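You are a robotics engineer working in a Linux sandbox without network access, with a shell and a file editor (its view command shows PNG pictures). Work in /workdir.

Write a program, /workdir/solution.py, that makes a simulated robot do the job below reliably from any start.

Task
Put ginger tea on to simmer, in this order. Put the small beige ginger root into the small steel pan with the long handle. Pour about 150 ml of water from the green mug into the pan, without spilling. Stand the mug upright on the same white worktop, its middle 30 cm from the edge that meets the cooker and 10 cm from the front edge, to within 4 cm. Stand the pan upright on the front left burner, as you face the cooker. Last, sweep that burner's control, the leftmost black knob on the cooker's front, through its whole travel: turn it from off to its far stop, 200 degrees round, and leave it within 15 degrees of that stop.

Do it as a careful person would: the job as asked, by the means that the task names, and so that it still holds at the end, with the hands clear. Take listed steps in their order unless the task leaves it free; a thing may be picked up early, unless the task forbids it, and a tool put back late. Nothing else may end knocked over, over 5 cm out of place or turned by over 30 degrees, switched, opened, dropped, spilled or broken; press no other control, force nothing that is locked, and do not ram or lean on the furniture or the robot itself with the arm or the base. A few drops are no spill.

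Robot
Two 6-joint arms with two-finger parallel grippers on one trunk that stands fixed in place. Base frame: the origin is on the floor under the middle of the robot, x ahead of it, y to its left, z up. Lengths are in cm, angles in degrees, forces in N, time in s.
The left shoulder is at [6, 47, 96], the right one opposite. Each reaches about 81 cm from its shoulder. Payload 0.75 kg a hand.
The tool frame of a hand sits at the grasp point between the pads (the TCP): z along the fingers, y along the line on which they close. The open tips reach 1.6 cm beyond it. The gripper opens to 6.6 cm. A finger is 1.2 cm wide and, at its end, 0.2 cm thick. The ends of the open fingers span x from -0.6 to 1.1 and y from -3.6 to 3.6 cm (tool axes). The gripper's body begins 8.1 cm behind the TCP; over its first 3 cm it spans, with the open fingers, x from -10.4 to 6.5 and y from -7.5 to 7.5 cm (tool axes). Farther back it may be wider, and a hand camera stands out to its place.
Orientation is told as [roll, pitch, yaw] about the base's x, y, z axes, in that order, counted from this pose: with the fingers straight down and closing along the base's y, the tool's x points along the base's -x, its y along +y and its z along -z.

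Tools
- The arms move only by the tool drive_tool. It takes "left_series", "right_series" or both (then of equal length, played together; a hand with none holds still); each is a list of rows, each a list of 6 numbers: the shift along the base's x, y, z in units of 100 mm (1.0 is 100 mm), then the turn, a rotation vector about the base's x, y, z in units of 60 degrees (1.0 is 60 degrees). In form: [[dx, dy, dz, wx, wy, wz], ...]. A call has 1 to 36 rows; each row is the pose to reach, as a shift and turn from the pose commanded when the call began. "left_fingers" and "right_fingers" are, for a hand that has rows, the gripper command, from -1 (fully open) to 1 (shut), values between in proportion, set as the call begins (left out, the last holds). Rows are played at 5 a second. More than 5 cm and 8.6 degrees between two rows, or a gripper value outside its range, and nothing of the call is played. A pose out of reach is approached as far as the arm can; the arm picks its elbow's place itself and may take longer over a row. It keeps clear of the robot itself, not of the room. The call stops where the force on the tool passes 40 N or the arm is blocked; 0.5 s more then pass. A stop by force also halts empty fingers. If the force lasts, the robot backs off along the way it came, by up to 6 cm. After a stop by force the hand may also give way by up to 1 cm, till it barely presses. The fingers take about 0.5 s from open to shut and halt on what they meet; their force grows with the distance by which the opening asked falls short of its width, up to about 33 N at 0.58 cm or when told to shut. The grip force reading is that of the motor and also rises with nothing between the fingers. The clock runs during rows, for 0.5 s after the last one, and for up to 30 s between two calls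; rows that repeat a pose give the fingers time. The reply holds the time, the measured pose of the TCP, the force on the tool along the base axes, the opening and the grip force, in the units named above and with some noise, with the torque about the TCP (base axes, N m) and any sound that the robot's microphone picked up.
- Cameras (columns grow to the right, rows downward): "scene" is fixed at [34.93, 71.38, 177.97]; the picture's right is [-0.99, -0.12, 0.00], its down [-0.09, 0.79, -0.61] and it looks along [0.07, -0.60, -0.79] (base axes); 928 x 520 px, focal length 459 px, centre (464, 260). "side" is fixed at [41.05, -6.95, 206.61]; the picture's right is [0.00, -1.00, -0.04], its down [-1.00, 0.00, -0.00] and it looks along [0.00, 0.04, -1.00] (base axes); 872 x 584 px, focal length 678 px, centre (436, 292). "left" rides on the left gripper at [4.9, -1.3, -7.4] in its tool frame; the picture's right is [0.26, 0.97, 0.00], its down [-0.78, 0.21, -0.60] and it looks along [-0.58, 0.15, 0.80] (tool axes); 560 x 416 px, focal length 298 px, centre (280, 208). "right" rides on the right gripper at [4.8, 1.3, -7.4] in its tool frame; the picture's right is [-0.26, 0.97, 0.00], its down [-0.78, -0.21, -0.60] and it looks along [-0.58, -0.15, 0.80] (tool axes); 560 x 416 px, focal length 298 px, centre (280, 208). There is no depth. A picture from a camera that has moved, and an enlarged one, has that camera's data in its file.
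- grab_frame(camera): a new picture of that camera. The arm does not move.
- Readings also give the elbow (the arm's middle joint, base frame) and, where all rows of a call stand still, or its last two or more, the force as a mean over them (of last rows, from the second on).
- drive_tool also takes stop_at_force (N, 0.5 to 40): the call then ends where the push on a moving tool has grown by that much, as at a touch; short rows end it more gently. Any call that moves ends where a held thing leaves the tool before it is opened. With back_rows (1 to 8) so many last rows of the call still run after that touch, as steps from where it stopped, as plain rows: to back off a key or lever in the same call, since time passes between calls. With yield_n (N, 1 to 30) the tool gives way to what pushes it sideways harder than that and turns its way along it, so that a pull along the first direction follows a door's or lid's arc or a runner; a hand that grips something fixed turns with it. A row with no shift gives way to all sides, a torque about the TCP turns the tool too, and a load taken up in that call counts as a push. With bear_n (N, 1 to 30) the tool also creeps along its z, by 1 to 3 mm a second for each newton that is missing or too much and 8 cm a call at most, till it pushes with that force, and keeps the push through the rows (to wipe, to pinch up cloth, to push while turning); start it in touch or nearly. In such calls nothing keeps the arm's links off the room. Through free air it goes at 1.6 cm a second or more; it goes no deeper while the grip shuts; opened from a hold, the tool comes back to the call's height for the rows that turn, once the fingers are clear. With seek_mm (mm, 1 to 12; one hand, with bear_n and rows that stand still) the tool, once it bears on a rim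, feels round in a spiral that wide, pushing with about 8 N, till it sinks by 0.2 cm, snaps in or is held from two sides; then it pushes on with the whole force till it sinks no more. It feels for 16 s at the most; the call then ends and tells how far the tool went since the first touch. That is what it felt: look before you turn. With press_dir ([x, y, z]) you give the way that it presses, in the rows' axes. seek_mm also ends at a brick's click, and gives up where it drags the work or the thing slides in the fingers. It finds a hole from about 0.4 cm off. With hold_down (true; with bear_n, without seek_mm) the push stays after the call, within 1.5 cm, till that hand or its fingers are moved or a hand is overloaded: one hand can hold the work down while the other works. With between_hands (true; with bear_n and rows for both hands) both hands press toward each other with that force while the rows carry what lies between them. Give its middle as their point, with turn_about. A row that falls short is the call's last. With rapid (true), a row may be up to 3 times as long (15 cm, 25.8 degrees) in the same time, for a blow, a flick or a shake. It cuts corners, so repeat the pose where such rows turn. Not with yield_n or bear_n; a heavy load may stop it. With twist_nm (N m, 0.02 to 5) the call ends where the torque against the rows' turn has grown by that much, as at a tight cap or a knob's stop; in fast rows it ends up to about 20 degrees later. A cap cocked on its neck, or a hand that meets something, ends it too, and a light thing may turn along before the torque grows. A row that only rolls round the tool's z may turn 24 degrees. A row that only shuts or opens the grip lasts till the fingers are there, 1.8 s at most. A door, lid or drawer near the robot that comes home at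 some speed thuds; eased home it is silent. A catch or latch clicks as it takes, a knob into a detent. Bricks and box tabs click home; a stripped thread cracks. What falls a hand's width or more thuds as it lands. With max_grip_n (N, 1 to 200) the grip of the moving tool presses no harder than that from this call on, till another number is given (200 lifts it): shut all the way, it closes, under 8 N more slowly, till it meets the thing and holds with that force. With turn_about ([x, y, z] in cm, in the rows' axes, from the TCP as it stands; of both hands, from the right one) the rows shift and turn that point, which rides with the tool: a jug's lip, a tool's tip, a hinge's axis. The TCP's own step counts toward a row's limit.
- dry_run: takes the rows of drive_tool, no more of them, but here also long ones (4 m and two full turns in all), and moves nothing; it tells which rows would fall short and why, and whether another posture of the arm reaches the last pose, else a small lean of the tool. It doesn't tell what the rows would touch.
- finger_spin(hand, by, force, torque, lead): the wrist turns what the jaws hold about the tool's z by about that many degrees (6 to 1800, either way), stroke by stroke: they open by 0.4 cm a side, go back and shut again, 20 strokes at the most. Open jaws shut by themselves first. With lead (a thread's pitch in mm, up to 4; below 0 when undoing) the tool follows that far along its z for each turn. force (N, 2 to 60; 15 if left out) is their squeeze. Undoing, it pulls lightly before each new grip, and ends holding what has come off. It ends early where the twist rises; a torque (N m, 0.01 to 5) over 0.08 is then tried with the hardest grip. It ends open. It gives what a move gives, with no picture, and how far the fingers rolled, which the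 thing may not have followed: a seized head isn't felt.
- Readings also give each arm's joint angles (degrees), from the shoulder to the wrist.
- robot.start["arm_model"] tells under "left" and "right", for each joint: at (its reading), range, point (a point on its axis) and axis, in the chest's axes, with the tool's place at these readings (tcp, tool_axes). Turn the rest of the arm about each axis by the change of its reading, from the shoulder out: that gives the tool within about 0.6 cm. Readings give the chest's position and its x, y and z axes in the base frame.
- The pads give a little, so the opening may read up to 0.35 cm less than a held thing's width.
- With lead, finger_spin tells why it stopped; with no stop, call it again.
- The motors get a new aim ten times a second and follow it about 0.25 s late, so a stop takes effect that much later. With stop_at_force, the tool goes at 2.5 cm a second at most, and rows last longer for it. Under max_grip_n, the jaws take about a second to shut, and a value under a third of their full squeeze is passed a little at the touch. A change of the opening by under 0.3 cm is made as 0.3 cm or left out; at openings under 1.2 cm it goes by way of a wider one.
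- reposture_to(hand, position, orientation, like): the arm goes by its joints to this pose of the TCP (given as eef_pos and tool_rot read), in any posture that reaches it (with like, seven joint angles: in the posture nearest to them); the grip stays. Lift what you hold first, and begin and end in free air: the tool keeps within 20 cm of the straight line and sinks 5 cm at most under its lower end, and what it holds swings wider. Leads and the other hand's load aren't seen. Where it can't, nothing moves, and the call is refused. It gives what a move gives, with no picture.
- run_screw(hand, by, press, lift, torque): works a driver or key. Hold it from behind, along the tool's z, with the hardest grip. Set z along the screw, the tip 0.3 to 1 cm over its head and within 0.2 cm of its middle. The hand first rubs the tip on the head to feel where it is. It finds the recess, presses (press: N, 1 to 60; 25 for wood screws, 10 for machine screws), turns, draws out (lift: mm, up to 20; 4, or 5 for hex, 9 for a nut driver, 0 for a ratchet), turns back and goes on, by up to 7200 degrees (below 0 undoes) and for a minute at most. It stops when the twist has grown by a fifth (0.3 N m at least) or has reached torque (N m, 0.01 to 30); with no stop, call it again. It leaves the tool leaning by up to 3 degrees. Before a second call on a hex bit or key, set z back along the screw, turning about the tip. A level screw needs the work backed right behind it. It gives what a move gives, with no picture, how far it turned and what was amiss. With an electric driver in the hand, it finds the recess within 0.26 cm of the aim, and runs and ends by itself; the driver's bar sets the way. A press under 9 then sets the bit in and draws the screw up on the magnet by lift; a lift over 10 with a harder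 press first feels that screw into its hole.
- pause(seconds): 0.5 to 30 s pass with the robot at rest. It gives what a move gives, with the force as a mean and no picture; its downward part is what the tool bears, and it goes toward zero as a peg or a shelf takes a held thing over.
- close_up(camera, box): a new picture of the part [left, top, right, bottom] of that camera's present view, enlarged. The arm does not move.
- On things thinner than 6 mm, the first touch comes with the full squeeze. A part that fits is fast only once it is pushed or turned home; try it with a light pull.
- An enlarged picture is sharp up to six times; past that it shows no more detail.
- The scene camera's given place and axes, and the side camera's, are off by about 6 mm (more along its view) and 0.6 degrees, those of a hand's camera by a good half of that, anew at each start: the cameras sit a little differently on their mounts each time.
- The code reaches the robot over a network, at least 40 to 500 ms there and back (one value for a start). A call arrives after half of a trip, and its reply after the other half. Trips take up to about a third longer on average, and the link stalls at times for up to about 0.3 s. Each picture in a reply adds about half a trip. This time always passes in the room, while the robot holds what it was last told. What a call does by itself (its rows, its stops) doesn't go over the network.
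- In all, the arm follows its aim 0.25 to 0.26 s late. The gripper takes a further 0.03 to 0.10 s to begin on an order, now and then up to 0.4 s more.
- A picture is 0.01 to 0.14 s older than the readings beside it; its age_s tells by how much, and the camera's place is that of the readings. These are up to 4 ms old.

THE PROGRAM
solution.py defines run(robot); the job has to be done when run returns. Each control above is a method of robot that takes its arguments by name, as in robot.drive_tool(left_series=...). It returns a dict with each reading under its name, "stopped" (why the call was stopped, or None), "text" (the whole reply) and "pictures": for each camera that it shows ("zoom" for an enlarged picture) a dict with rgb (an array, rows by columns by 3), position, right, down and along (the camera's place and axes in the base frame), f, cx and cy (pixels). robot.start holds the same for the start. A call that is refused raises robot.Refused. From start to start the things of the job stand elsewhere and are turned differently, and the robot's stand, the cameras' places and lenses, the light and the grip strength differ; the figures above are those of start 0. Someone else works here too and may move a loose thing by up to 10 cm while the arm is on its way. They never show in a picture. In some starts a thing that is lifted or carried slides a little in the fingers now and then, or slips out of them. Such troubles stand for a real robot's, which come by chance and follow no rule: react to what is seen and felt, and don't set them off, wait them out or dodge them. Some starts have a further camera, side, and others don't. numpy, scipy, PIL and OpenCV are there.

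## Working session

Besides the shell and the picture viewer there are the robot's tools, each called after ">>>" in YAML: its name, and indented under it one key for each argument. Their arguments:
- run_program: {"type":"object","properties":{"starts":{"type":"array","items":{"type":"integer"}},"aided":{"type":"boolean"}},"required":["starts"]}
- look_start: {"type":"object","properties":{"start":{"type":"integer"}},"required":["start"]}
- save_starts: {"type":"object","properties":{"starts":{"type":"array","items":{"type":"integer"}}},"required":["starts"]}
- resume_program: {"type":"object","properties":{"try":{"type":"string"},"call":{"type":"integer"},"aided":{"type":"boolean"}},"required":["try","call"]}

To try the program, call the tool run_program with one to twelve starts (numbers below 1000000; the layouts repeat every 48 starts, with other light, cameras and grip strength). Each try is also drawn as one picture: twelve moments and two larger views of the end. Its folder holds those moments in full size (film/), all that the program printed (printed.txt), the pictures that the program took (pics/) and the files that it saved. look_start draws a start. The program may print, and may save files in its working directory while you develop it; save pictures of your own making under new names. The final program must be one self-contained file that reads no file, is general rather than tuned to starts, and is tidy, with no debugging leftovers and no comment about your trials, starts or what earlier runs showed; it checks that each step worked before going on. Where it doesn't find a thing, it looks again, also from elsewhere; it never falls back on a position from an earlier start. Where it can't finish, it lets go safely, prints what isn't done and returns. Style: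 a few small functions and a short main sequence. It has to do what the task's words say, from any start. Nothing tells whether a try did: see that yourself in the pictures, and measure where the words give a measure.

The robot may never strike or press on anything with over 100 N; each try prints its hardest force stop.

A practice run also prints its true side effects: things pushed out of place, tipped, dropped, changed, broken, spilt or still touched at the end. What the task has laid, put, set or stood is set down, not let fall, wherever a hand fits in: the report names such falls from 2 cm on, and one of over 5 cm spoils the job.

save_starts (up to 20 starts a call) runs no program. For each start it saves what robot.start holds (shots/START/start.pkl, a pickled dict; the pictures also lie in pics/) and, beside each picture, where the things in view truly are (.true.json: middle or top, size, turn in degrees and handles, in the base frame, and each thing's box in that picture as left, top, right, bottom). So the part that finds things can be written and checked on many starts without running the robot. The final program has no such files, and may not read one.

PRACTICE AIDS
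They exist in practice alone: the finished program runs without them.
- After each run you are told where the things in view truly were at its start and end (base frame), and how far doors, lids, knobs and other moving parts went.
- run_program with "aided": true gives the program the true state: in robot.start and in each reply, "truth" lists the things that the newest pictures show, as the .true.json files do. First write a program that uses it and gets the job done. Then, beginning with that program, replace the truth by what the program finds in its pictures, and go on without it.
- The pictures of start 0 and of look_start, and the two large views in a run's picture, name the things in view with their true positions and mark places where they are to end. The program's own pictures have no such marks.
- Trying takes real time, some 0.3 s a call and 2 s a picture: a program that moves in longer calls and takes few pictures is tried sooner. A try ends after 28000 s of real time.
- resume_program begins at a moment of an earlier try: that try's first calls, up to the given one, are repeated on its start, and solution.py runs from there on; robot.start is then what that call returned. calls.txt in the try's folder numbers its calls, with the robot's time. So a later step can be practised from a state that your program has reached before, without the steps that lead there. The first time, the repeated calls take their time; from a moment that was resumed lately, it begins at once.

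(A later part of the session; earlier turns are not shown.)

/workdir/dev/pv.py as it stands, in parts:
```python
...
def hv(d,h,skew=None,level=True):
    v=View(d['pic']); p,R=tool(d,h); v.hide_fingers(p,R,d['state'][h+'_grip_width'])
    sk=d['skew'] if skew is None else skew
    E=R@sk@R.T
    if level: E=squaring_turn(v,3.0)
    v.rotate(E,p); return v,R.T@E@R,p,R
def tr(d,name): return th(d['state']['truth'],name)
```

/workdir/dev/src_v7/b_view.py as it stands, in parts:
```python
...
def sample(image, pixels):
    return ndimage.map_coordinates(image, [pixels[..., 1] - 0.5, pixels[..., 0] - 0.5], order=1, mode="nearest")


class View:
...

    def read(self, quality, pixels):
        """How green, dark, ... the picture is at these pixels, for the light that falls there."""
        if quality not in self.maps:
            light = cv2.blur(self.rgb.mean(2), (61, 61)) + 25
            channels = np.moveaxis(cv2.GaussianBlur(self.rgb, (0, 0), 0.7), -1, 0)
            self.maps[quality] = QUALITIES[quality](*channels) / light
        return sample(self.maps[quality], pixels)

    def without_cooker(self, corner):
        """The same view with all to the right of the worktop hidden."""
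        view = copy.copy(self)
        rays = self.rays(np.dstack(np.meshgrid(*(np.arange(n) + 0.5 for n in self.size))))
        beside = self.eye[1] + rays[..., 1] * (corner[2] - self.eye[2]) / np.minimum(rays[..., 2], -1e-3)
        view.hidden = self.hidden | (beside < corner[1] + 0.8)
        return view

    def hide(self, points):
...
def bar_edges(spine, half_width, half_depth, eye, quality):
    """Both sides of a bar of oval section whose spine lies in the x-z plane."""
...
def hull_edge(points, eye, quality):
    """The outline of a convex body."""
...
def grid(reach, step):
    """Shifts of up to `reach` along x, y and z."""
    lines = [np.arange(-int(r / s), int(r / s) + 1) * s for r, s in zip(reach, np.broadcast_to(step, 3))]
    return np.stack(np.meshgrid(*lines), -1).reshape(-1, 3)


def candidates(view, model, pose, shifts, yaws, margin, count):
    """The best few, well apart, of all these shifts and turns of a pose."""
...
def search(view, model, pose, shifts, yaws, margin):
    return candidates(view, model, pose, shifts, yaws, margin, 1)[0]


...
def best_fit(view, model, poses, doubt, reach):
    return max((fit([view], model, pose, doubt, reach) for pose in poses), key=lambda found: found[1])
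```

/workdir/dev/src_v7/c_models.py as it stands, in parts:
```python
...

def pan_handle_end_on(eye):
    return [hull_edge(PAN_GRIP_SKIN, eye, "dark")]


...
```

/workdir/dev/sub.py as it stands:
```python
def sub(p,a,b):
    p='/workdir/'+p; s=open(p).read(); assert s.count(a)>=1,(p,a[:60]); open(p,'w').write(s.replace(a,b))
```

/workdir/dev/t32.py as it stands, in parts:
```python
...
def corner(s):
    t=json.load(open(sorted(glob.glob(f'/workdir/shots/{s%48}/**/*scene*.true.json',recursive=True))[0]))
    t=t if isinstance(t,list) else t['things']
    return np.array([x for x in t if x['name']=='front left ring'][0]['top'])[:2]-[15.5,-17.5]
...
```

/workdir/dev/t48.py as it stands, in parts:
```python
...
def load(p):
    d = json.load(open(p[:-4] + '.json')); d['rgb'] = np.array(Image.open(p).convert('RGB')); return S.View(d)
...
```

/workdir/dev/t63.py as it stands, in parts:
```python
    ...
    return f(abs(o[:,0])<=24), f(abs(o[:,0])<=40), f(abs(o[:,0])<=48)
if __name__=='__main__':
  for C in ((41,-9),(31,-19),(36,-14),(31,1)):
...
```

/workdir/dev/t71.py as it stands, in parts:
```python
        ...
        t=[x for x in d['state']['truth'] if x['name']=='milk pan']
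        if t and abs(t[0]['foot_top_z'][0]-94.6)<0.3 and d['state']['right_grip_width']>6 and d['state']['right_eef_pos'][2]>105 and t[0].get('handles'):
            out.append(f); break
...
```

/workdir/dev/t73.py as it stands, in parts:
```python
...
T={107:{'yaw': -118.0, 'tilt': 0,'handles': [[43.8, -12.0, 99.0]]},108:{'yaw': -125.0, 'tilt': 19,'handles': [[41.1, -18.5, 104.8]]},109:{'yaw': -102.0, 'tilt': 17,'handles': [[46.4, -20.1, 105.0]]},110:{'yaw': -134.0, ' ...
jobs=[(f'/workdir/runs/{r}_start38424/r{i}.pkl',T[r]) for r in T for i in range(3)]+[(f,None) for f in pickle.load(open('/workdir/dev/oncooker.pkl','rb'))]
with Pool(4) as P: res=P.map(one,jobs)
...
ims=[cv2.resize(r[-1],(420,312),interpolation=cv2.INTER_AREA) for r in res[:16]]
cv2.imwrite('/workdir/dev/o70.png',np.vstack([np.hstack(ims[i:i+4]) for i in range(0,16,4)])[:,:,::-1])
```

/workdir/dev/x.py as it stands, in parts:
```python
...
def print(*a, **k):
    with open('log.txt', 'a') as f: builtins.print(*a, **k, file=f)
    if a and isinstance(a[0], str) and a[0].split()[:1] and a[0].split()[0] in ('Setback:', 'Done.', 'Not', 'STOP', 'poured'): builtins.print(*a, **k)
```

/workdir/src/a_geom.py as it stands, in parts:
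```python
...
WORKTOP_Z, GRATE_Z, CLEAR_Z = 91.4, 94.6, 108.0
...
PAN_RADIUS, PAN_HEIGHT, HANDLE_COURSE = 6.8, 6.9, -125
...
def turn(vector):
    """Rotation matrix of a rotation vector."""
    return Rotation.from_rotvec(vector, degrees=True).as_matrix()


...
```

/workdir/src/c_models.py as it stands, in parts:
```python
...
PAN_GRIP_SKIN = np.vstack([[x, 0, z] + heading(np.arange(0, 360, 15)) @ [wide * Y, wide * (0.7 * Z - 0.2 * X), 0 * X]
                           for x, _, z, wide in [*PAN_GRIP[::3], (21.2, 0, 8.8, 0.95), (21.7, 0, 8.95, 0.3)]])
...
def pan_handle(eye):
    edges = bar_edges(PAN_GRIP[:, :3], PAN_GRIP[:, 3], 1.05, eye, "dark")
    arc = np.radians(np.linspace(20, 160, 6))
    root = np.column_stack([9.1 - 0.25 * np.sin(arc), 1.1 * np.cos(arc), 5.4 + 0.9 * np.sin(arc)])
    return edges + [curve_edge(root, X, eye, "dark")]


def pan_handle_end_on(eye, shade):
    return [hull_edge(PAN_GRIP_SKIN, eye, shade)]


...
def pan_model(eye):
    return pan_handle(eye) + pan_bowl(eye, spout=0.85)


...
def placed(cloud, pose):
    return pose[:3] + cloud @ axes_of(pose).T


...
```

>>> run_program:
  starts: [0,2,3,6,12,22,24,44]
  aided: true

```text
start 0: the program ran to its end; ended at 252 s after 156 calls; force stops 0; side effects: milk pan tipped; milk pan was dropped, not set down; picture: runs/111_start0/film.png
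truly, at the start (base frame, cm): ginger root middle [43.6, 0.8, 92.4], turned -80.0 degrees; milk pan middle [61.9, 1.9, 96.3], turned -125.0 degrees; mug middle [48.4, 12.9, 96.1], turned 150.0 degrees; left worktop top [54.0, 23.0, 91.4], turned -90.0 degrees; front left ring top [56.5, -26.5, 94.6], turned -90.0 degrees; front left knob middle [36.8, -22.9, 85.3], turned to 0.0 degrees (shut 0.0, open 200.0); back right knob middle [36.8, -60.0, 85.3], turned to 0.0 degrees (shut 0.0, open 200.0); back left knob middle [36.8, -34.0, 85.3], turned to 0.0 degrees (shut 0.0, open 200.0); front right knob middle [36.8, -71.1, 85.3], turned to 0.0 degrees (shut 0.0, open 200.0); burner cap middle [56.5, -67.5, 92.7], turned -90.0 degrees; burner cap middle [56.5, -26.5, 92.7], turned -90.0 degrees
truly, at the end (base frame, cm): ginger root middle [42.5, 2.0, 92.6], turned -108.0 degrees; milk pan middle [45.1, -10.5, 96.6], turned -98.0 degrees; mug middle [48.4, 12.9, 96.1], turned 150.0 degrees; left worktop top [54.0, 23.0, 91.4], turned -90.0 degrees; front left ring top [56.5, -26.5, 94.6], turned -90.0 degrees; front left knob middle [36.8, -22.9, 85.3], turned to 0.0 degrees (shut 0.0, open 200.0); back right knob middle [36.8, -60.0, 85.3], turned to 0.0 degrees (shut 0.0, open 200.0); back left knob middle [36.8, -34.0, 85.3], turned to 0.0 degrees (shut 0.0, open 200.0); front right knob middle [36.8, -71.1, 85.3], turned to 0.0 degrees (shut 0.0, open 200.0); burner cap middle [56.5, -67.5, 92.7], turned -90.0 degrees; burner cap middle [56.5, -26.5, 92.7], turned -90.0 degrees
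truly, parts that move: front left knob turns from 0 (shut) to 200 (open) degrees: 0 at the start, 0 to 0 on the way, 0 at the end; back right knob turns from 0 (shut) to 200 (open) degrees: 0 at the start, 0 to 0 on the way, 0 at the end; back left knob turns from 0 (shut) to 200 (open) degrees: 0 at the start, 0 to 0 on the way, 0 at the end; front right knob turns from 0 (shut) to 200 (open) degrees: 0 at the start, 0 to 0 on the way, 0 at the end; utensil drawer slides from 0 (shut) to 400 (open) mm: 0 at the start, 0 to 0 on the way, 0 at the end
let go for y -3.0
Setback: the pan isn't between the fingers
Setback: the pan wasn't found
Setback: the pan wasn't found
Setback: the pan wasn't found
Setback: the pan wasn't found
Setback: the pan wasn't found
False

start 2: the program ran to its end; ended at 164 s after 123 calls; force stops 0; side effects: none; picture: runs/111_start2/film.png
truly, at the start (base frame, cm): ginger root middle [38.5, -6.6, 92.4], turned 97.0 degrees; milk pan middle [56.9, -3.2, 96.3], turned -125.0 degrees; mug middle [43.5, 7.9, 96.1], turned 150.0 degrees; left worktop top [49.0, 18.0, 91.4], turned -90.0 degrees; front left ring top [51.5, -31.5, 94.6], turned -90.0 degrees; front left knob middle [31.8, -27.9, 85.3], turned to 0.0 degrees (shut 0.0, open 200.0); burner cap middle [51.5, -31.5, 92.7], turned -90.0 degrees; back left knob middle [31.8, -39.0, 85.3], turned to 0.0 degrees (shut 0.0, open 200.0)
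truly, at the end (base frame, cm): ginger root middle [38.5, -6.6, 92.4], turned 97.0 degrees; milk pan middle [46.8, -37.1, 99.5], turned -125.0 degrees; mug middle [43.5, 7.9, 96.1], turned 150.0 degrees; left worktop top [49.0, 18.0, 91.4], turned -90.0 degrees; front left ring top [51.5, -31.5, 94.6], turned -90.0 degrees; front left knob middle [31.8, -27.9, 85.3], turned to 0.0 degrees (shut 0.0, open 200.0); back left knob middle [31.8, -39.0, 85.3], turned to 0.0 degrees (shut 0.0, open 200.0); back right knob middle [31.8, -65.0, 85.3], turned to 0.0 degrees (shut 0.0, open 200.0); burner cap middle [51.5, -31.5, 92.7], turned -90.0 degrees; burner cap middle [51.5, -72.5, 92.7], turned -90.0 degrees; front right knob middle [31.8, -76.1, 85.3], turned to 0.0 degrees (shut 0.0, open 200.0); left hob grate middle [63.1, -34.4, 92.7], turned -90.0 degrees
truly, parts that move: front left knob turns from 0 (shut) to 200 (open) degrees: 0 at the start, 0 to 0 on the way, 0 at the end; back left knob turns from 0 (shut) to 200 (open) degrees: 0 at the start, 0 to 0 on the way, 0 at the end; back right knob turns from 0 (shut) to 200 (open) degrees: 0 at the start, 0 to 0 on the way, 0 at the end; front right knob turns from 0 (shut) to 200 (open) degrees: 0 at the start, 0 to 0 on the way, 0 at the end; utensil drawer slides from 0 (shut) to 400 (open) mm: 0 at the start, 0 to 0 on the way, 0 at the end
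let go for y 11.0
Setback: the pan isn't between the fingers
Setback: the pan's handle isn't before the fingers
True

start 3: the program ran to its end; ended at 196 s after 153 calls; force stops 0; side effects: milk pan tipped; milk pan was dropped, not set down; picture: runs/111_start3/film.png
truly, at the start (base frame, cm): ginger root middle [39.0, 11.7, 92.4], turned -78.0 degrees; milk pan middle [56.9, 16.9, 96.3], turned -125.0 degrees; mug middle [43.4, 27.9, 96.1], turned 150.0 degrees; left worktop top [49.0, 38.0, 91.4], turned -90.0 degrees; front left ring top [51.5, -11.5, 94.6], turned -90.0 degrees; front left knob middle [31.8, -7.9, 85.3], turned to 0.0 degrees (shut 0.0, open 200.0); back right knob middle [31.8, -45.0, 85.3], turned to 0.0 degrees (shut 0.0, open 200.0); front right knob middle [31.8, -56.1, 85.3], turned to 0.0 degrees (shut 0.0, open 200.0); burner cap middle [51.5, -52.5, 92.7], turned -90.0 degrees; right hob grate middle [63.2, -49.6, 92.7], turned -90.0 degrees; back left knob middle [31.8, -19.0, 85.3], turned to 0.0 degrees (shut 0.0, open 200.0); pink gerbera middle [76.2, 13.6, 115.6], turned -90.0 degrees
truly, at the end (base frame, cm): ginger root middle [39.0, 11.7, 92.4], turned -78.0 degrees; milk pan middle [38.0, 10.4, 93.6], turned 177.0 degrees; mug middle [43.4, 27.9, 96.1], turned 150.0 degrees; left worktop top [49.0, 38.0, 91.4], turned -90.0 degrees; front left ring top [51.5, -11.5, 94.6], turned -90.0 degrees; front left knob middle [31.8, -7.9, 85.3], turned to 0.0 degrees (shut 0.0, open 200.0); back right knob middle [31.8, -45.0, 85.3], turned to 0.0 degrees (shut 0.0, open 200.0); front right knob middle [31.8, -56.1, 85.3], turned to 0.0 degrees (shut 0.0, open 200.0); burner cap middle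 [51.5, -52.5, 92.7], turned -90.0 degrees; back left knob middle [31.8, -19.0, 85.3], turned to 0.0 degrees (shut 0.0, open 200.0); right hob grate middle [63.2, -49.6, 92.7], turned -90.0 degrees
truly, parts that move: front left knob turns from 0 (shut) to 200 (open) degrees: 0 at the start, 0 to 0 on the way, 0 at the end; back right knob turns from 0 (shut) to 200 (open) degrees: 0 at the start, 0 to 0 on the way, 0 at the end; front right knob turns from 0 (shut) to 200 (open) degrees: 0 at the start, 0 to 0 on the way, 0 at the end; back left knob turns from 0 (shut) to 200 (open) degrees: 0 at the start, 0 to 0 on the way, 0 at the end; utensil drawer slides from 0 (shut) to 400 (open) mm: 0 at the start, 0 to 0 on the way, 0 at the end
let go for y 2.999999999999999
Setback: the pan isn't between the fingers
Setback: the pan wasn't found
Setback: the pan wasn't found
Setback: the pan wasn't found
Setback: the pan wasn't found
Setback: the pan wasn't found
False

start 6: the program ran to its end; ended at 229 s after 155 calls; force stops 0; side effects: milk pan was dropped, not set down; picture: runs/111_start6/film.png
truly, at the start (base frame, cm): ginger root middle [34.6, -10.2, 92.4], turned 92.0 degrees; milk pan middle [51.9, -8.2, 96.3], turned -125.0 degrees; mug middle [38.4, 2.9, 96.1], turned 150.0 degrees; left worktop top [44.0, 13.0, 91.4], turned -90.0 degrees; front left ring top [46.5, -36.5, 94.6], turned -90.0 degrees; front left knob middle [26.8, -32.9, 85.3], turned to 0.0 degrees (shut 0.0, open 200.0); burner cap middle [46.5, -36.5, 92.7], turned -90.0 degrees; pink gerbera middle [71.2, -11.4, 115.6], turned -90.0 degrees; back left knob middle [26.8, -44.0, 85.3], turned to 0.0 degrees (shut 0.0, open 200.0)
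truly, at the end (base frame, cm): ginger root middle [34.6, -10.2, 92.4], turned 92.0 degrees; milk pan middle [47.0, -33.3, 99.8], turned -143.0 degrees; mug middle [38.4, 2.9, 96.1], turned 150.0 degrees; left worktop top [44.0, 13.0, 91.4], turned -90.0 degrees; front left ring top [46.5, -36.5, 94.6], turned -90.0 degrees; front left knob middle [26.8, -32.9, 85.3], turned to 0.0 degrees (shut 0.0, open 200.0); back left knob middle [26.8, -44.0, 85.3], turned to 0.0 degrees (shut 0.0, open 200.0); burner cap middle [46.5, -36.5, 92.7], turned -90.0 degrees; left hob grate middle [58.1, -39.4, 92.7], turned -90.0 degrees; back right knob middle [26.8, -70.0, 85.3], turned to 0.0 degrees (shut 0.0, open 200.0); burner cap middle [46.5, -77.5, 92.7], turned -90.0 degrees
truly, parts that move: front left knob turns from 0 (shut) to 200 (open) degrees: 0 at the start, 0 to 0 on the way, 0 at the end; back left knob turns from 0 (shut) to 200 (open) degrees: 0 at the start, 0 to 0 on the way, 0 at the end; back right knob turns from 0 (shut) to 200 (open) degrees: 0 at the start, 0 to 0 on the way, 0 at the end; utensil drawer slides from 0 (shut) to 400 (open) mm: 0 at the start, 0 to 0 on the way, 0 at the end
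let go for y -13.0
Setback: the pan isn't between the fingers
Setback: the pan wasn't found
Setback: the pan wasn't found
Setback: the pan wasn't found
Setback: the pan wasn't found
Setback: the pan wasn't found
False

start 12: the program ran to its end; ended at 284 s after 189 calls; force stops 0; side effects: none; picture: runs/111_start12/film.png
truly, at the start (base frame, cm): ginger root middle [33.8, 6.8, 92.4], turned 82.0 degrees; milk pan middle [51.9, 11.9, 96.3], turned -125.0 degrees; mug middle [38.4, 22.9, 96.1], turned 150.0 degrees; left worktop top [44.0, 33.0, 91.4], turned -90.0 degrees; front left ring top [46.5, -16.5, 94.6], turned -90.0 degrees; front left knob middle [26.8, -12.9, 85.3], turned to 0.0 degrees (shut 0.0, open 200.0); burner cap middle [46.5, -57.5, 92.7], turned -90.0 degrees; back right knob middle [26.8, -50.0, 85.3], turned to 0.0 degrees (shut 0.0, open 200.0); front right knob middle [26.8, -61.1, 85.3], turned to 0.0 degrees (shut 0.0, open 200.0); right hob grate middle [58.2, -54.6, 92.7], turned -90.0 degrees; back left knob middle [26.8, -24.0, 85.3], turned to 0.0 degrees (shut 0.0, open 200.0); burner cap middle [46.5, -16.5, 92.7], turned -90.0 degrees; left hob grate middle [58.2, -19.4, 92.7], turned -90.0 degrees; pink gerbera middle [71.2, 8.6, 115.6], turned -90.0 degrees; apple middle [65.5, 25.2, 97.5], turned -104.0 degrees
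truly, at the end (base frame, cm): ginger root middle [33.8, 6.8, 92.4], turned 82.0 degrees; milk pan middle [42.1, -23.0, 99.5], turned -128.0 degrees; mug middle [38.4, 22.9, 96.1], turned 150.0 degrees; left worktop top [44.0, 33.0, 91.4], turned -90.0 degrees; front left ring top [46.5, -16.5, 94.6], turned -90.0 degrees; front left knob middle [26.8, -12.9, 85.3], turned to 0.0 degrees (shut 0.0, open 200.0); back right knob middle [26.8, -50.0, 85.3], turned to 0.0 degrees (shut 0.0, open 200.0); burner cap middle [46.5, -57.5, 92.7], turned -90.0 degrees; front right knob middle [26.8, -61.1, 85.3], turned to 0.0 degrees (shut 0.0, open 200.0); right hob grate middle [58.2, -54.6, 92.7], turned -90.0 degrees; back left knob middle [26.8, -24.0, 85.3], turned to 0.0 degrees (shut 0.0, open 200.0); orange middle [64.9, 39.8, 98.0], turned -54.0 degrees; burner cap middle [46.5, -16.5, 92.7], turned -90.0 degrees; left hob grate middle [58.1, -19.4, 92.7], turned -90.0 degrees
truly, parts that move: front left knob turns from 0 (shut) to 200 (open) degrees: 0 at the start, 0 to 0 on the way, 0 at the end; back right knob turns from 0 (shut) to 200 (open) degrees: 0 at the start, 0 to 0 on the way, 0 at the end; front right knob turns from 0 (shut) to 200 (open) degrees: 0 at the start, 0 to 0 on the way, 0 at the end; back left knob turns from 0 (shut) to 200 (open) degrees: 0 at the start, 0 to 0 on the way, 0 at the end; utensil drawer slides from 0 (shut) to 400 (open) mm: 0 at the start, 0 to 0 on the way, 0 at the end
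let go for y 0.0
Setback: the pan isn't between the fingers
Setback: the pan isn't between the fingers
Setback: the pan isn't between the fingers
Setback: the pan isn't between the fingers
True

start 22: the program ran to its end; ended at 119 s after 80 calls; force stops 0; side effects: none; picture: runs/111_start22/film.png
truly, at the start (base frame, cm): ginger root middle [43.7, 1.2, 92.4], turned -77.0 degrees; milk pan middle [61.9, 1.9, 96.3], turned -125.0 degrees; mug middle [48.4, 12.9, 96.1], turned 150.0 degrees; left worktop top [54.0, 23.0, 91.4], turned -90.0 degrees; front left ring top [56.5, -26.5, 94.6], turned -90.0 degrees; front left knob middle [36.8, -22.9, 85.3], turned to 0.0 degrees (shut 0.0, open 200.0); back right knob middle [36.8, -60.0, 85.3], turned to 0.0 degrees (shut 0.0, open 200.0); back left knob middle [36.8, -34.0, 85.3], turned to 0.0 degrees (shut 0.0, open 200.0); front right knob middle [36.8, -71.1, 85.3], turned to 0.0 degrees (shut 0.0, open 200.0); burner cap middle [56.5, -67.5, 92.7], turned -90.0 degrees; burner cap middle [56.5, -26.5, 92.7], turned -90.0 degrees
truly, at the end (base frame, cm): ginger root middle [43.7, 1.2, 92.4], turned -77.0 degrees; milk pan middle [50.7, -32.0, 99.5], turned -122.0 degrees; mug middle [48.4, 12.9, 96.1], turned 150.0 degrees; left worktop top [54.0, 23.0, 91.4], turned -90.0 degrees; front left ring top [56.5, -26.5, 94.6], turned -90.0 degrees; front left knob middle [36.8, -22.9, 85.3], turned to 0.0 degrees (shut 0.0, open 200.0); back right knob middle [36.8, -60.0, 85.3], turned to 0.0 degrees (shut 0.0, open 200.0); back left knob middle [36.8, -34.0, 85.3], turned to 0.0 degrees (shut 0.0, open 200.0); front right knob middle [36.8, -71.1, 85.3], turned to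 0.0 degrees (shut 0.0, open 200.0); burner cap middle [56.5, -67.5, 92.7], turned -90.0 degrees; burner cap middle [56.5, -26.5, 92.7], turned -90.0 degrees
truly, parts that move: front left knob turns from 0 (shut) to 200 (open) degrees: 0 at the start, 0 to 0 on the way, 0 at the end; back right knob turns from 0 (shut) to 200 (open) degrees: 0 at the start, 0 to 0 on the way, 0 at the end; back left knob turns from 0 (shut) to 200 (open) degrees: 0 at the start, 0 to 0 on the way, 0 at the end; front right knob turns from 0 (shut) to 200 (open) degrees: 0 at the start, 0 to 0 on the way, 0 at the end; utensil drawer slides from 0 (shut) to 400 (open) mm: 0 at the start, 0 to 0 on the way, 0 at the end
let go for y 11.0
Setback: the pan isn't between the fingers
True

start 24: the program ran to its end; ended at 161 s after 94 calls; force stops 0; side effects: none; picture: runs/111_start24/film.png
truly, at the start (base frame, cm): ginger root middle [33.2, -3.3, 92.4], turned -86.0 degrees; milk pan middle [51.9, 1.9, 96.3], turned -125.0 degrees; mug middle [38.4, 12.9, 96.1], turned 150.0 degrees; left worktop top [44.0, 23.0, 91.4], turned -90.0 degrees; front left ring top [46.5, -26.5, 94.6], turned -90.0 degrees; front left knob middle [26.8, -22.9, 85.3], turned to 0.0 degrees (shut 0.0, open 200.0); back left knob middle [26.8, -34.0, 85.3], turned to 0.0 degrees (shut 0.0, open 200.0); back right knob middle [26.8, -60.0, 85.3], turned to 0.0 degrees (shut 0.0, open 200.0); burner cap middle [46.5, -26.5, 92.7], turned -90.0 degrees; burner cap middle [46.5, -67.5, 92.7], turned -90.0 degrees; left hob grate middle [58.2, -29.4, 92.7], turned -90.0 degrees; right hob grate middle [58.2, -64.6, 92.7], turned -90.0 degrees; front right knob middle [26.8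, -71.1, 85.3], turned to 0.0 degrees (shut 0.0, open 200.0); orange middle [64.9, 29.8, 98.0], turned -54.0 degrees; orange middle [70.2, 35.9, 99.2], turned -110.0 degrees
truly, at the end (base frame, cm): ginger root middle [33.2, -3.3, 92.4], turned -86.0 degrees; milk pan middle [43.8, -31.6, 99.5], turned -120.0 degrees; mug middle [38.4, 12.9, 96.1], turned 150.0 degrees; left worktop top [44.0, 23.0, 91.4], turned -90.0 degrees; front left ring top [46.5, -26.5, 94.6], turned -90.0 degrees; front left knob middle [26.8, -22.9, 85.3], turned to 0.0 degrees (shut 0.0, open 200.0); back left knob middle [26.8, -34.0, 85.3], turned to 0.0 degrees (shut 0.0, open 200.0); back right knob middle [26.8, -60.0, 85.3], turned to 0.0 degrees (shut 0.0, open 200.0); burner cap middle [46.5, -26.5, 92.7], turned -90.0 degrees; burner cap middle [46.5, -67.5, 92.7], turned -90.0 degrees; front right knob middle [26.8, -71.1, 85.3], turned to 0.0 degrees (shut 0.0, open 200.0); left hob grate middle [58.2, -29.3, 92.7], turned -90.0 degrees; right hob grate middle [58.2, -64.6, 92.7], turned -90.0 degrees
truly, parts that move: front left knob turns from 0 (shut) to 200 (open) degrees: 0 at the start, 0 to 0 on the way, 0 at the end; back left knob turns from 0 (shut) to 200 (open) degrees: 0 at the start, 0 to 0 on the way, 0 at the end; back right knob turns from 0 (shut) to 200 (open) degrees: 0 at the start, 0 to 0 on the way, 0 at the end; front right knob turns from 0 (shut) to 200 (open) degrees: 0 at the start, 0 to 0 on the way, 0 at the end; utensil drawer slides from 0 (shut) to 400 (open) mm: 0 at the start, 0 to 0 on the way, 0 at the end
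let go for y -6.0
Setback: the pan isn't between the fingers
Setback: the pan isn't between the fingers
True

start 44: the program ran to its end; ended at 223 s after 154 calls; force stops 0; side effects: milk pan was dropped, not set down; picture: runs/111_start44/film.png
truly, at the start (base frame, cm): ginger root middle [39.4, 4.0, 92.4], turned 102.0 degrees; milk pan middle [56.9, 11.9, 96.3], turned -125.0 degrees; mug middle [43.4, 22.9, 96.1], turned 150.0 degrees; left worktop top [49.0, 33.0, 91.4], turned -90.0 degrees; front left ring top [51.5, -16.5, 94.6], turned -90.0 degrees; front left knob middle [31.8, -12.9, 85.3], turned to 0.0 degrees (shut 0.0, open 200.0); back right knob middle [31.8, -50.0, 85.3], turned to 0.0 degrees (shut 0.0, open 200.0); burner cap middle [51.5, -57.5, 92.7], turned -90.0 degrees; front right knob middle [31.8, -61.1, 85.3], turned to 0.0 degrees (shut 0.0, open 200.0); back left knob middle [31.8, -24.0, 85.3], turned to 0.0 degrees (shut 0.0, open 200.0); right hob grate middle [63.2, -54.6, 92.7], turned -90.0 degrees; burner cap middle [51.5, -16.5, 92.7], turned -90.0 degrees
truly, at the end (base frame, cm): milk pan middle [39.4, -2.3, 97.7], turned -120.0 degrees; mug middle [43.4, 22.9, 96.1], turned 150.0 degrees; left worktop top [49.0, 33.0, 91.4], turned -90.0 degrees; front left ring top [51.5, -16.5, 94.6], turned -90.0 degrees; front left knob middle [31.8, -12.9, 85.3], turned to 0.0 degrees (shut 0.0, open 200.0); back right knob middle [31.8, -50.0, 85.3], turned to 0.0 degrees (shut 0.0, open 200.0); front right knob middle [31.8, -61.1, 85.3], turned to 0.0 degrees (shut 0.0, open 200.0); burner cap middle [51.5, -57.5, 92.7], turned -90.0 degrees; back left knob middle [31.8, -24.0, 85.3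], turned to 0.0 degrees (shut 0.0, open 200.0); right hob grate middle [63.2, -54.6, 92.7], turned -90.0 degrees
truly, parts that move: front left knob turns from 0 (shut) to 200 (open) degrees: 0 at the start, 0 to 0 on the way, 0 at the end; back right knob turns from 0 (shut) to 200 (open) degrees: 0 at the start, 0 to 0 on the way, 0 at the end; front right knob turns from 0 (shut) to 200 (open) degrees: 0 at the start, 0 to 0 on the way, 0 at the end; back left knob turns from 0 (shut) to 200 (open) degrees: 0 at the start, 0 to 0 on the way, 0 at the end; utensil drawer slides from 0 (shut) to 400 (open) mm: 0 at the start, 0 to 0 on the way, 0 at the end
let go for y -6.0
Setback: the pan isn't between the fingers
Setback: the pan isn't between the fingers
Setback: the pan wasn't found
Setback: the pan wasn't found
Setback: the pan wasn't found
Setback: the pan wasn't found
False
```

```bash
cd /workdir; for s in 0 3 6 12 24 44 2; do echo "== $s"; grep -v "^near\|^locate\|^corner\|^burner\|^at handle\|^over\|^further\|wasn't found" runs/111_start$s/log.txt | sed 's/ t [0-9.]* r \(\[[^]]*\]\) \[[^]]*\] F \[[^]]*\]/ \1/; s/ q \[.*//' | cut -c1-110 | awk 'NR>4' | head -22; done
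```

```text
== 0
lifted [ 53.48 -13.4  113.94] w 2.04 33.1
('true', 5, 103.8)
('true', 81, 85.9)
Setback: the pan isn't between the fingers
slipped [  25.85  -18.17   94.14 -152.14    1.64   -0.63] 0.26
slipped [ 12.89 -16.08  94.24 -85.08  -0.29   1.1 ] 0.24
slipped [ 16.65  -9.74  94.37 -92.33  -0.94  -0.24] 0.24
slipped [  25.77   -8.77   94.51 -103.73   -1.77   -0.8 ] 0.27
slipped [  24.21  -16.86   95.31 -151.06    2.55   -0.32] 0.36
slipped [  17.65  -11.94   94.82 -163.08   -1.98    0.94] 0.23
slipped [  22.02   -9.47   94.19 -131.6     0.31    0.81] 0.27
slipped [  15.34  -15.27   94.44 -109.98    1.29   -0.99] 0.22
slipped [  25.63  -18.57   94.24 -144.33   -0.4     0.32] 0.29
slipped [  26.28   -8.55   94.17 -102.59    0.21   -0.27] 0.27
== 3
lifted [ 45.67  -1.57 113.34] w 2.0 30.1
('true', 5, 104.2)
('true', 54, 77.6)
Setback: the pan isn't between the fingers
slipped [  23.92  -13.01   94.88 -110.74    0.68    1.37] 0.37
slipped [  25.43  -14.27   94.25 -107.02    0.26    0.62] 0.32
slipped [  24.37  -12.8    94.45 -107.86   -1.29    0.46] 0.3
slipped [  25.06  -12.73   94.65 -105.11    1.63    0.16] 0.36
slipped [  23.8   -12.98   94.54 -109.91   -1.25    1.38] 0.32
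slipped [  25.21  -13.92   94.43 -108.25    0.13    0.99] 0.26
slipped [   8.75   -4.11   93.17 -108.13  -20.68   -1.71] 0.28
slipped [  25.21  -12.69   94.53 -105.06    1.67    0.18] 0.39
slipped [  24.2   -12.8    94.48 -108.1    -1.17    1.11] 0.33
slipped [  25.43  -13.     94.41 -104.46    3.4     0.64] 0.38
== 6
lifted [ 45.41 -18.33 112.47] w 2.11 24.5
('true', 5, 103.5)
('true', 21, 89.5)
Setback: the pan isn't between the fingers
slipped [  17.52  -10.9    94.28 -109.95   -0.3    -0.7 ] 0.29
slipped [ 25.12 -11.08  94.37 -97.95   0.96   1.01] 0.28
slipped [  17.4   -10.8    94.35 -110.42   -0.5    -0.02] 0.28
slipped [  23.17    0.23   92.11 -126.37  -14.85    0.37] 0.28
slipped [  17.48  -10.98   94.29 -110.25    0.19   -0.11] 0.32
slipped [ 25.11 -11.19  94.35 -99.04  -1.13   0.49] 0.29
slipped [  17.6   -10.77   94.46 -111.48   -0.52    0.56] 0.29
slipped [  22.82   -2.77   93.18 -162.46  -27.11   -0.29] 0.29
slipped [  17.8   -11.69   94.67 -118.28    3.27    0.7 ] 0.25
slipped [  23.11    0.12   91.95 -126.49  -15.22    0.23] 0.28
== 12
lifted [ 43.67  -1.33 113.91] w 2.05 22.1
('true', 9, 102.4)
('true', 0, 91.4)
Setback: the pan isn't between the fingers
slipped [   9.02    1.02   93.26 -138.45  -18.48    0.66] 0.27
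slipped [  23.79   -4.65   93.05 -120.34  -19.97   -1.29] 0.28
inspect pan [  46.02    8.91   92.11 -130.23] 0.46 [0.02 1.35 5.09]
handle [-1.47  1.89  2.74] 0.32 [ 0.56 -1.71  5.35]
Setback: the pan isn't between the fingers
slipped [  15.93   -4.37   93.07 -160.44  -20.55   -1.29] 0.31
slipped [  26.78  -11.95   93.58 -101.75    0.29   -0.46] 0.38
inspect pan [  49.13   11.8    91.76 -124.45] 0.46 [-0.52  0.99  5.14]
handle [ 1.84  1.52 -1.48] 0.18 [0.52 0.31 5.26]
handle [-1.56 -0.96  1.41] 0.23 [-0.32  0.79  5.52]
handle [ 1.84 -1.51  2.17] 0.31 [-1.09 -0.28  5.22]
Setback: the pan isn't between the fingers
slipped [  14.78   -6.71   94.96 -168.4    -1.58    0.3 ] 0.24
slipped [  23.15   -2.69   92.86 -160.25  -21.94    0.79] 0.28
inspect pan [  49.31   11.96   91.82 -126.79] 0.47 [-0.46  1.02  5.12]
handle [-1.55  1.94  2.72] 0.32 [ 0.29 -2.07  5.26]
grip [ 39.15   1.16 101.64] w 1.94 21.7
('true', 5, 91.1)
== 24
lifted [ 45.15  -8.33 112.37] w 2.08 33.1
('true', 4, 103.3)
('true', 19, 90.0)
Setback: the pan isn't between the fingers
slipped [  17.36   -0.32   93.25 -128.48  -18.48   -0.43] 0.55
handle [ 1.93  0.98 -1.58] 0.39 [-1.2   0.12  5.36]
grip [ 41.86 -16.94 103.07] w 1.3 33.1
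('true', 13, 90.9)
Setback: the pan isn't between the fingers
slipped [  17.86    3.29   92.03 -130.96   -6.88   -0.36] 0.51
handle [ 1.86  1.56 -1.42] 0.45 [-1.14 -0.38  5.44]
grip [ 41.55 -13.95 100.25] w 2.64 30.7
('true', 4, 91.2)
lifted [ 38.96 -16.91 113.6 ] w 2.05 26.7
('true', 4, 104.6)
down ('true', 1, 94.5)
off burner [1.78 1.27 0.34] 0.68
== 44
lifted [ 46.21  -4.11 113.52] w 2.08 32.9
('true', 5, 103.7)
('true', 7, 91.0)
Setback: the pan isn't between the fingers
slipped [  13.25    5.01   92.29 -112.09   -6.78    0.16] 0.55
handle [ 1.34  1.86 -1.71] 0.43 [-0.01 -0.25  2.64]
grip [ 46.1  -5.5 100.5] w 2.47 32.8
('true', 5, 91.2)
Setback: the pan isn't between the fingers
slipped [  24.94  -11.71   94.91 -108.37    1.49    1.87] 0.29
slipped [  25.38  -13.2    94.57 -107.23   -1.71    0.79] 0.37
slipped [  24.42  -11.96   94.84 -107.28   -1.13    0.31] 0.36
slipped [  25.91  -12.81   94.27 -105.74   -0.27    0.47] 0.42
slipped [  16.75  -11.83   94.3  -167.18   -1.69    0.45] 0.26
slipped [  25.33  -13.51   95.01 -106.67    0.28    1.44] 0.35
slipped [  16.52  -11.86   94.26 -166.27   -1.39   -0.2 ] 0.29
slipped [  25.36  -13.41   94.89 -107.51   -1.58    0.45] 0.34
== 2
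lifted [ 50.24 -13.5  112.38] w 2.15 25.6
('true', 6, 102.4)
('true', 26, 90.7)
Setback: the pan isn't between the fingers
slipped [ 20.02 -10.04  94.59 -76.41  -0.6   -1.33] 0.26
slipped [  26.3   -11.88   94.27 -106.26   -1.12   -0.25] 0.39
inspect pan [ 55.75  -5.49  91.02 -46.47] 0.52 [-0.36 -0.33 -1.91]
handle [-1.61  0.95  2.15] 0.17 [-0.41 -0.41 -3.17]
handle [-1.94  1.86  2.09] 0.2 [-0.4  -0.63 -3.29]
handle [-1.25  1.82  1.16] 0.2 [-0.64 -0.46 -3.2 ]
Setback: the pan's handle isn't before the fingers
slipped [  18.7     6.34   91.09 -140.68   -5.44    1.16] 0.28
slipped [  26.73  -11.61   93.89 -106.71   -1.23   -0.25] 0.36
inspect pan [  55.57   -5.64   91.17 -129.45] 0.56 [-0.3  -0.46 -1.93]
handle [-1.43  1.11  1.66] 0.24 [-0.44 -0.44 -1.87]
handle [-0.94  0.86  1.72] 0.17 [-0.4  -0.29 -1.86]
handle [-1.73  1.55  1.23] 0.28 [-0.36 -0.32 -1.85]
grip [ 44.6  -16.32  99.92] w 1.91 26.1
('true', 3, 91.3)
grip [ 45.15 -16.87  99.63] w 2.29 26.5
('true', 2, 91.3)
lifted [ 42.72 -20.12 113.01] w 1.91 25.9
```

```bash
cd /workdir && cat > dev/t74.py <<'E'
from pv import *
ims=[]
for s in (24,44,12,2,6):
    fs=sorted(glob.glob(f'/workdir/runs/111_start{s}/p*.pkl')); n=0; row=[]; seen=0
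    for f in fs:
        d=pickle.load(open(f,'rb'))
        if d['cam']=='zoom' and 'right_grip_width' in d['state'] and d['state']['right_eef_pos'][1]>-40: seen+=1
        if seen>=3 and d['cam']=='right':
            im=(255*(d['pic']['rgb']/255)**0.7).astype(np.uint8); im=cv2.resize(im,(392,291)); cv2.putText(im,f'{s} {f[-7:-4]}',(5,20),0,0.6,(255,255,0),2); row.append(im)
    row=row[:4]+[np.zeros((291,392,3),np.uint8)]*(4-len(row[:4]))
    ims.append(np.hstack(row))
cv2.imwrite('/workdir/dev/o70.png',np.vstack(ims)[:,:,::-1])
E
cd dev; python3 t74.py
```

```text
(no output)
```

View /workdir/dev/o70.png

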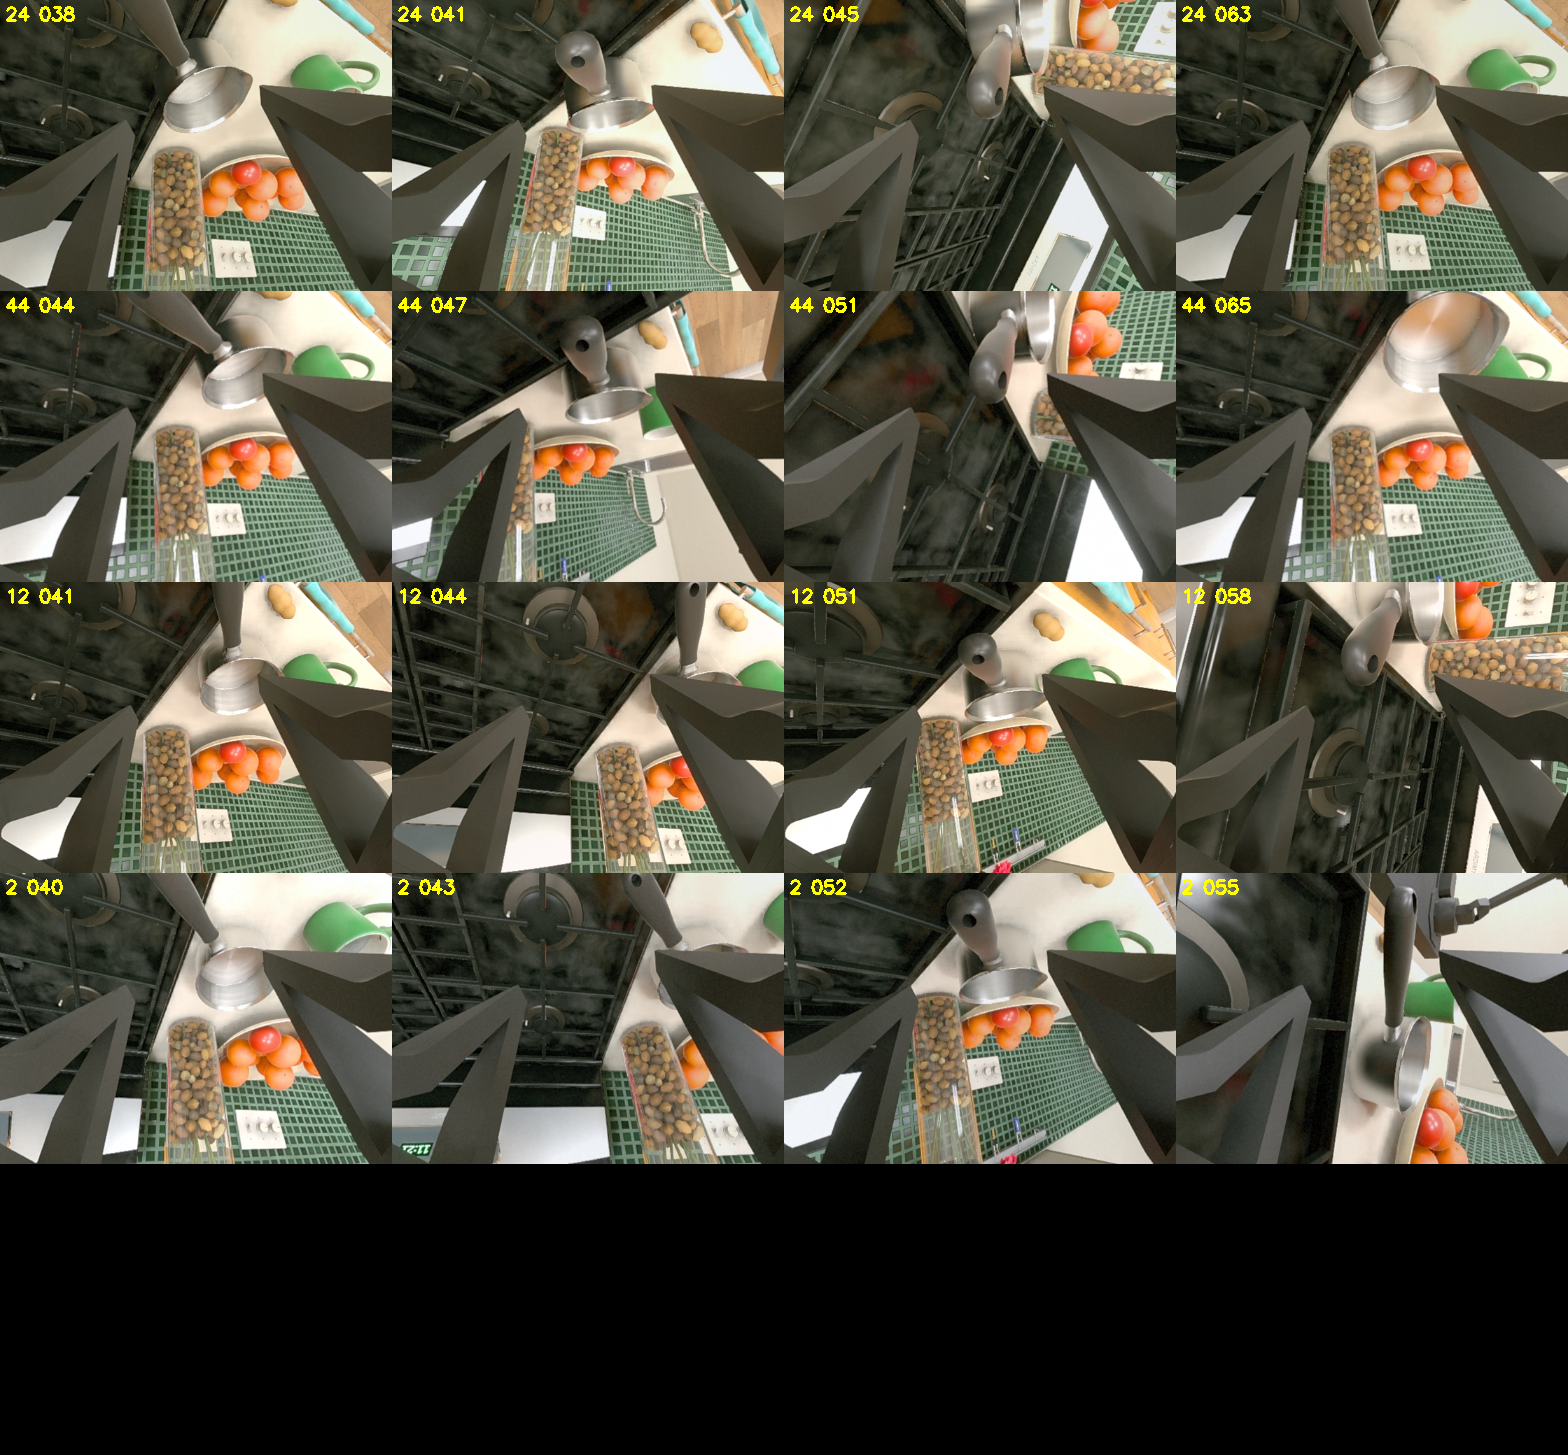

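```bash
cd /workdir/dev && cat > ed.py <<'E'
from sub import sub
sub('src/b_view.py','''    def read(self, quality, pixels):
        """How green, dark, ... the picture is at these pixels, for the light that falls there."""
''','''    def map(self, quality):
        """How green, dark, ... the picture is, for the light that falls on each part."""
''')
sub('src/b_view.py','''        return sample(self.maps[quality], pixels)

    def without_cooker(self, corner):
        """The same view with all to the right of the worktop hidden."""
        view = copy.copy(self)
        rays = self.rays(np.dstack(np.meshgrid(*(np.arange(n) + 0.5 for n in self.size))))
        beside = self.eye[1] + rays[..., 1] * (corner[2] - self.eye[2]) / np.minimum(rays[..., 2], -1e-3)
        view.hidden = self.hidden | (beside < corner[1] + 0.8)
        return view
''','''        return self.maps[quality]

    def read(self, quality, pixels):
        return sample(self.map(quality), pixels)

    def cooker(self, corner):
        """The pixels that look to the right of the worktop."""
        rays = self.rays(np.dstack(np.meshgrid(*(np.arange(n) + 0.5 for n in self.size))))
        beside = self.eye[1] + rays[..., 1] * (corner[2] - self.eye[2]) / np.minimum(rays[..., 2], -1e-3)
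        return beside < corner[1] + 0.8

    def without_cooker(self, corner):
        view = copy.copy(self)
        view.hidden = self.hidden | self.cooker(corner)
        return view

    def with_cooker(self, corner):
        """The same view for a handle that may lie over the cooker, against which it is the paler."""
        view = copy.copy(self)
        view.maps = {**self.maps, "handle": np.where(self.cooker(corner), self.map("pale"), self.map("dark"))}
        return view
''')
sub('src/b_view.py','''    "tan":''','''    "handle": lambda r, g, b: -0.45 * (r + g + b),
    "tan":''')
sub('src/c_models.py','''PAN_GRIP[:, 3], 1.05, eye, "dark")''','''PAN_GRIP[:, 3], 1.05, eye, "handle")''')
sub('src/c_models.py','''def pan_handle_end_on(eye, shade):
    return [hull_edge(PAN_GRIP_SKIN, eye, shade)]''','''def pan_handle_end_on(eye):
    return [hull_edge(PAN_GRIP_SKIN, eye, "handle")]''')
E
python3 ed.py; cat > t75.py <<'E'
from pv import *
import time
from multiprocessing import Pool
RESTS=((11, 5, WORKTOP_Z, 0),(4, 3, 92.4, -10), (0, 4, 93.2, -19), (-11, 11, GRATE_Z, 0))
def rooted(eye):
    root = np.linspace(7.3, 8.7, 6)[:, None] * X + 5.2 * Z
    return pan_model(eye) + bar_edges(root, 0.85, 0.7, eye, "handle")
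def fallen(view, corner, model):
    spots = []
    for aside, reach, z, lean in RESTS:
        rest = np.r_[corner[:2] + [17, aside], z, HANDLE_COURSE, lean, 0]
        for bowl in candidates(view, pan_bowl, rest, grid((10, reach, 0), 0.4), [0], 0.35, 2):
            spots.append(search(view, model, bowl, grid((0.4, 0.4, 0), 0.2), range(-50, 51, 2), 0.3))
    return best_fit(view, model, spots, [2, 2, 1, 10, 6, 2], 0.6)
CORN={0:(41,-9),2:(36,-14),3:(36,6),6:(31,-19),12:(31,1),22:(41,-9),24:(31,-9),44:(36,1),21:(36,6),1:(31,-9),25:(41,-9),23:(31,6),16:(31,1)}
def one(job):
    f,t,s=job
    d=pickle.load(open(f,'rb')); v,E,p,R=hv(d,'right'); corner=np.r_[CORN[s%48],91.4]
    if t is None: t=tr(d,'milk pan')
    if not t or not t.get('handles'): return None
    hd=np.array(t['handles'][0]); out=[f.split('runs/')[1].replace('_start','_')[:-4], 'tilt',t['tilt'],'y',round(hd[1]+13-corner[1])]
    v=v.with_cooker(corner)
    for model in (pan_model,rooted):
        pose,sc=fallen(v,corner,model)
        e=placed(np.array([16.0,0,7.6]),pose)-hd
        out+=['|',round(sc,2),(turn(-Z*t['yaw'])@e).round(1)]
    return out
if __name__=='__main__':
    T={107:{'yaw': -118.0, 'tilt': 0,'handles': [[43.8, -12.0, 99.0]]},108:{'yaw': -125.0, 'tilt': 19,'handles': [[41.1, -18.5, 104.8]]},109:{'yaw': -102.0, 'tilt': 17,'handles': [[46.4, -20.1, 105.0]]},110:{'yaw': -134.0, 'tilt': 0, 'handles': [[39.1, -33.3, 102.2]]}}
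    jobs=[(f'/workdir/runs/{r}_start38424/r{i}.pkl',T[r],24) for r in T for i in (0,2)]
    jobs+=[(f'/workdir/runs/111_start{s}/p{n:03d}.pkl',None,s) for s,n in ((24,38),(24,41),(24,63),(44,44),(44,47),(44,65),(12,41),(12,44),(12,51),(2,40),(2,43),(2,52))]
    jobs+=[(f,None,int(f.split('start')[1].split('/')[0])) for f in pickle.load(open('/workdir/dev/oncooker.pkl','rb'))[1::3]]
    with Pool(2) as P: res=P.map(one,jobs)
    for r in res:
        if r: print(*r)
E
time OMP_NUM_THREADS=1 python3 t75.py
```

```text
107_38424/r0 tilt 0 y 10 | 0.53 [ 0.1  0.3 -0.2] | 0.51 [ 0.1  0.4 -0.2]
107_38424/r2 tilt 0 y 10 | 0.57 [ 0.   0.2 -0.1] | 0.52 [ 0.   0.2 -0.1]
108_38424/r0 tilt 19 y 4 | 0.52 [ 0.1  0.4 -0.4] | 0.49 [ 0.1  0.4 -0.4]
108_38424/r2 tilt 19 y 4 | 0.55 [ 0.1  0.4 -0.1] | 0.5 [ 0.1  0.4 -0.1]
109_38424/r0 tilt 17 y 2 | 0.53 [0.2 0.3 0.2] | 0.5 [0.2 0.3 0.2]
109_38424/r2 tilt 17 y 2 | 0.46 [ 0.  0. -0.] | 0.48 [0.1 0.3 0.2]
110_38424/r0 tilt 0 y -11 | 0.51 [0.2 0.2 0. ] | 0.5 [0.2 0.2 0.1]
110_38424/r2 tilt 0 y -11 | 0.53 [ 0.2  0.4 -0.1] | 0.51 [ 0.2  0.3 -0. ]
111_24/p038 tilt 19 y 4 | 0.59 [-0.1 -0.1 -0.4] | 0.53 [-0.1 -0.1 -0.4]
111_24/p041 tilt 19 y 4 | 0.46 [-0.3  0.5 -0.2] | 0.41 [-0.3  0.5 -0.2]
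111_24/p063 tilt 8 y 6 | 0.57 [-0.2  0.1 -0.4] | 0.52 [-0.2  0.1 -0.4]
111_44/p044 tilt 7 y 4 | 0.41 [-0.4 -0.2  0.3] | 0.36 [-0.4 -0.2  0.3]
111_44/p047 tilt 7 y 4 | 0.41 [-0.8  3.9 -0.1] | 0.4 [-1.2  4.  -0.3]
111_44/p065 tilt 8 y 2 | 0.3 [-7.   2.4  3.1] | 0.27 [-7.3  2.3  2.3]
111_12/p041 tilt 0 y 8 | 0.57 [-1.3  0.1 -0.4] | 0.51 [-1.2  0.1 -0.4]
111_12/p044 tilt 0 y 8 | 0.31 [-3.1 17.3  5.9] | 0.23 [-3.3 17.7  5.6]
111_12/p051 tilt 0 y 8 | 0.46 [-0.7 -0.3  0.4] | 0.37 [11.8 19.1  3. ]
111_2/p040 tilt 0 y 9 | 0.54 [ 0.1  0.3 -0.1] | 0.48 [ 0.1  0.3 -0.1]
111_2/p043 tilt 0 y 9 | 0.41 [ 8.6 24.6  2.4] | 0.39 [ 8.6 24.6  2.4]
111_2/p052 tilt 0 y 9 | 0.46 [ 1.1 -0.1  0. ] | 0.47 [ 1.5 -0.2  0.3]
044_3/p179 tilt 0 y -17 | 0.59 [-0.6  0.6 -0.7] | 0.54 [-0.6  0.6 -0.7]
045_21/p137 tilt 0 y -18 | 0.59 [ 0.3  0.6 -0. ] | 0.54 [ 0.3  0.6 -0. ]
067_145/p207 tilt 0 y -17 | 0.6 [0.7 0.5 0.2] | 0.59 [0.7 0.5 0.2]
075_144/p174 tilt 0 y -17 | 0.57 [0.8 0.3 0.2] | 0.56 [0.8 0.3 0.2]
075_147/p157 tilt 0 y -17 | 0.56 [0.4 0.5 0. ] | 0.52 [0.4 0.5 0. ]
076_144/p169 tilt 0 y -17 | 0.57 [0.8 0.1 0.3] | 0.56 [0.8 0.1 0.3]
076_166/p166 tilt 0 y -18 | 0.56 [-0.3  0.3 -0.3] | 0.55 [-0.2  0.3 -0.3]
080_0/p163 tilt 0 y -17 | 0.62 [0.1 0.1 0.5] | 0.6 [0.1 0.1 0.5]
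080_166/p168 tilt 0 y -18 | 0.56 [-0.2  0.3 -0.3] | 0.54 [-0.2  0.3 -0.3]
084_0/p179 tilt 0 y -16 | 0.58 [0.2 0.3 0.5] | 0.57 [0.2 0.3 0.5]
real	0m54.767s
user	1m39.783s
sys	0m0.663s
```

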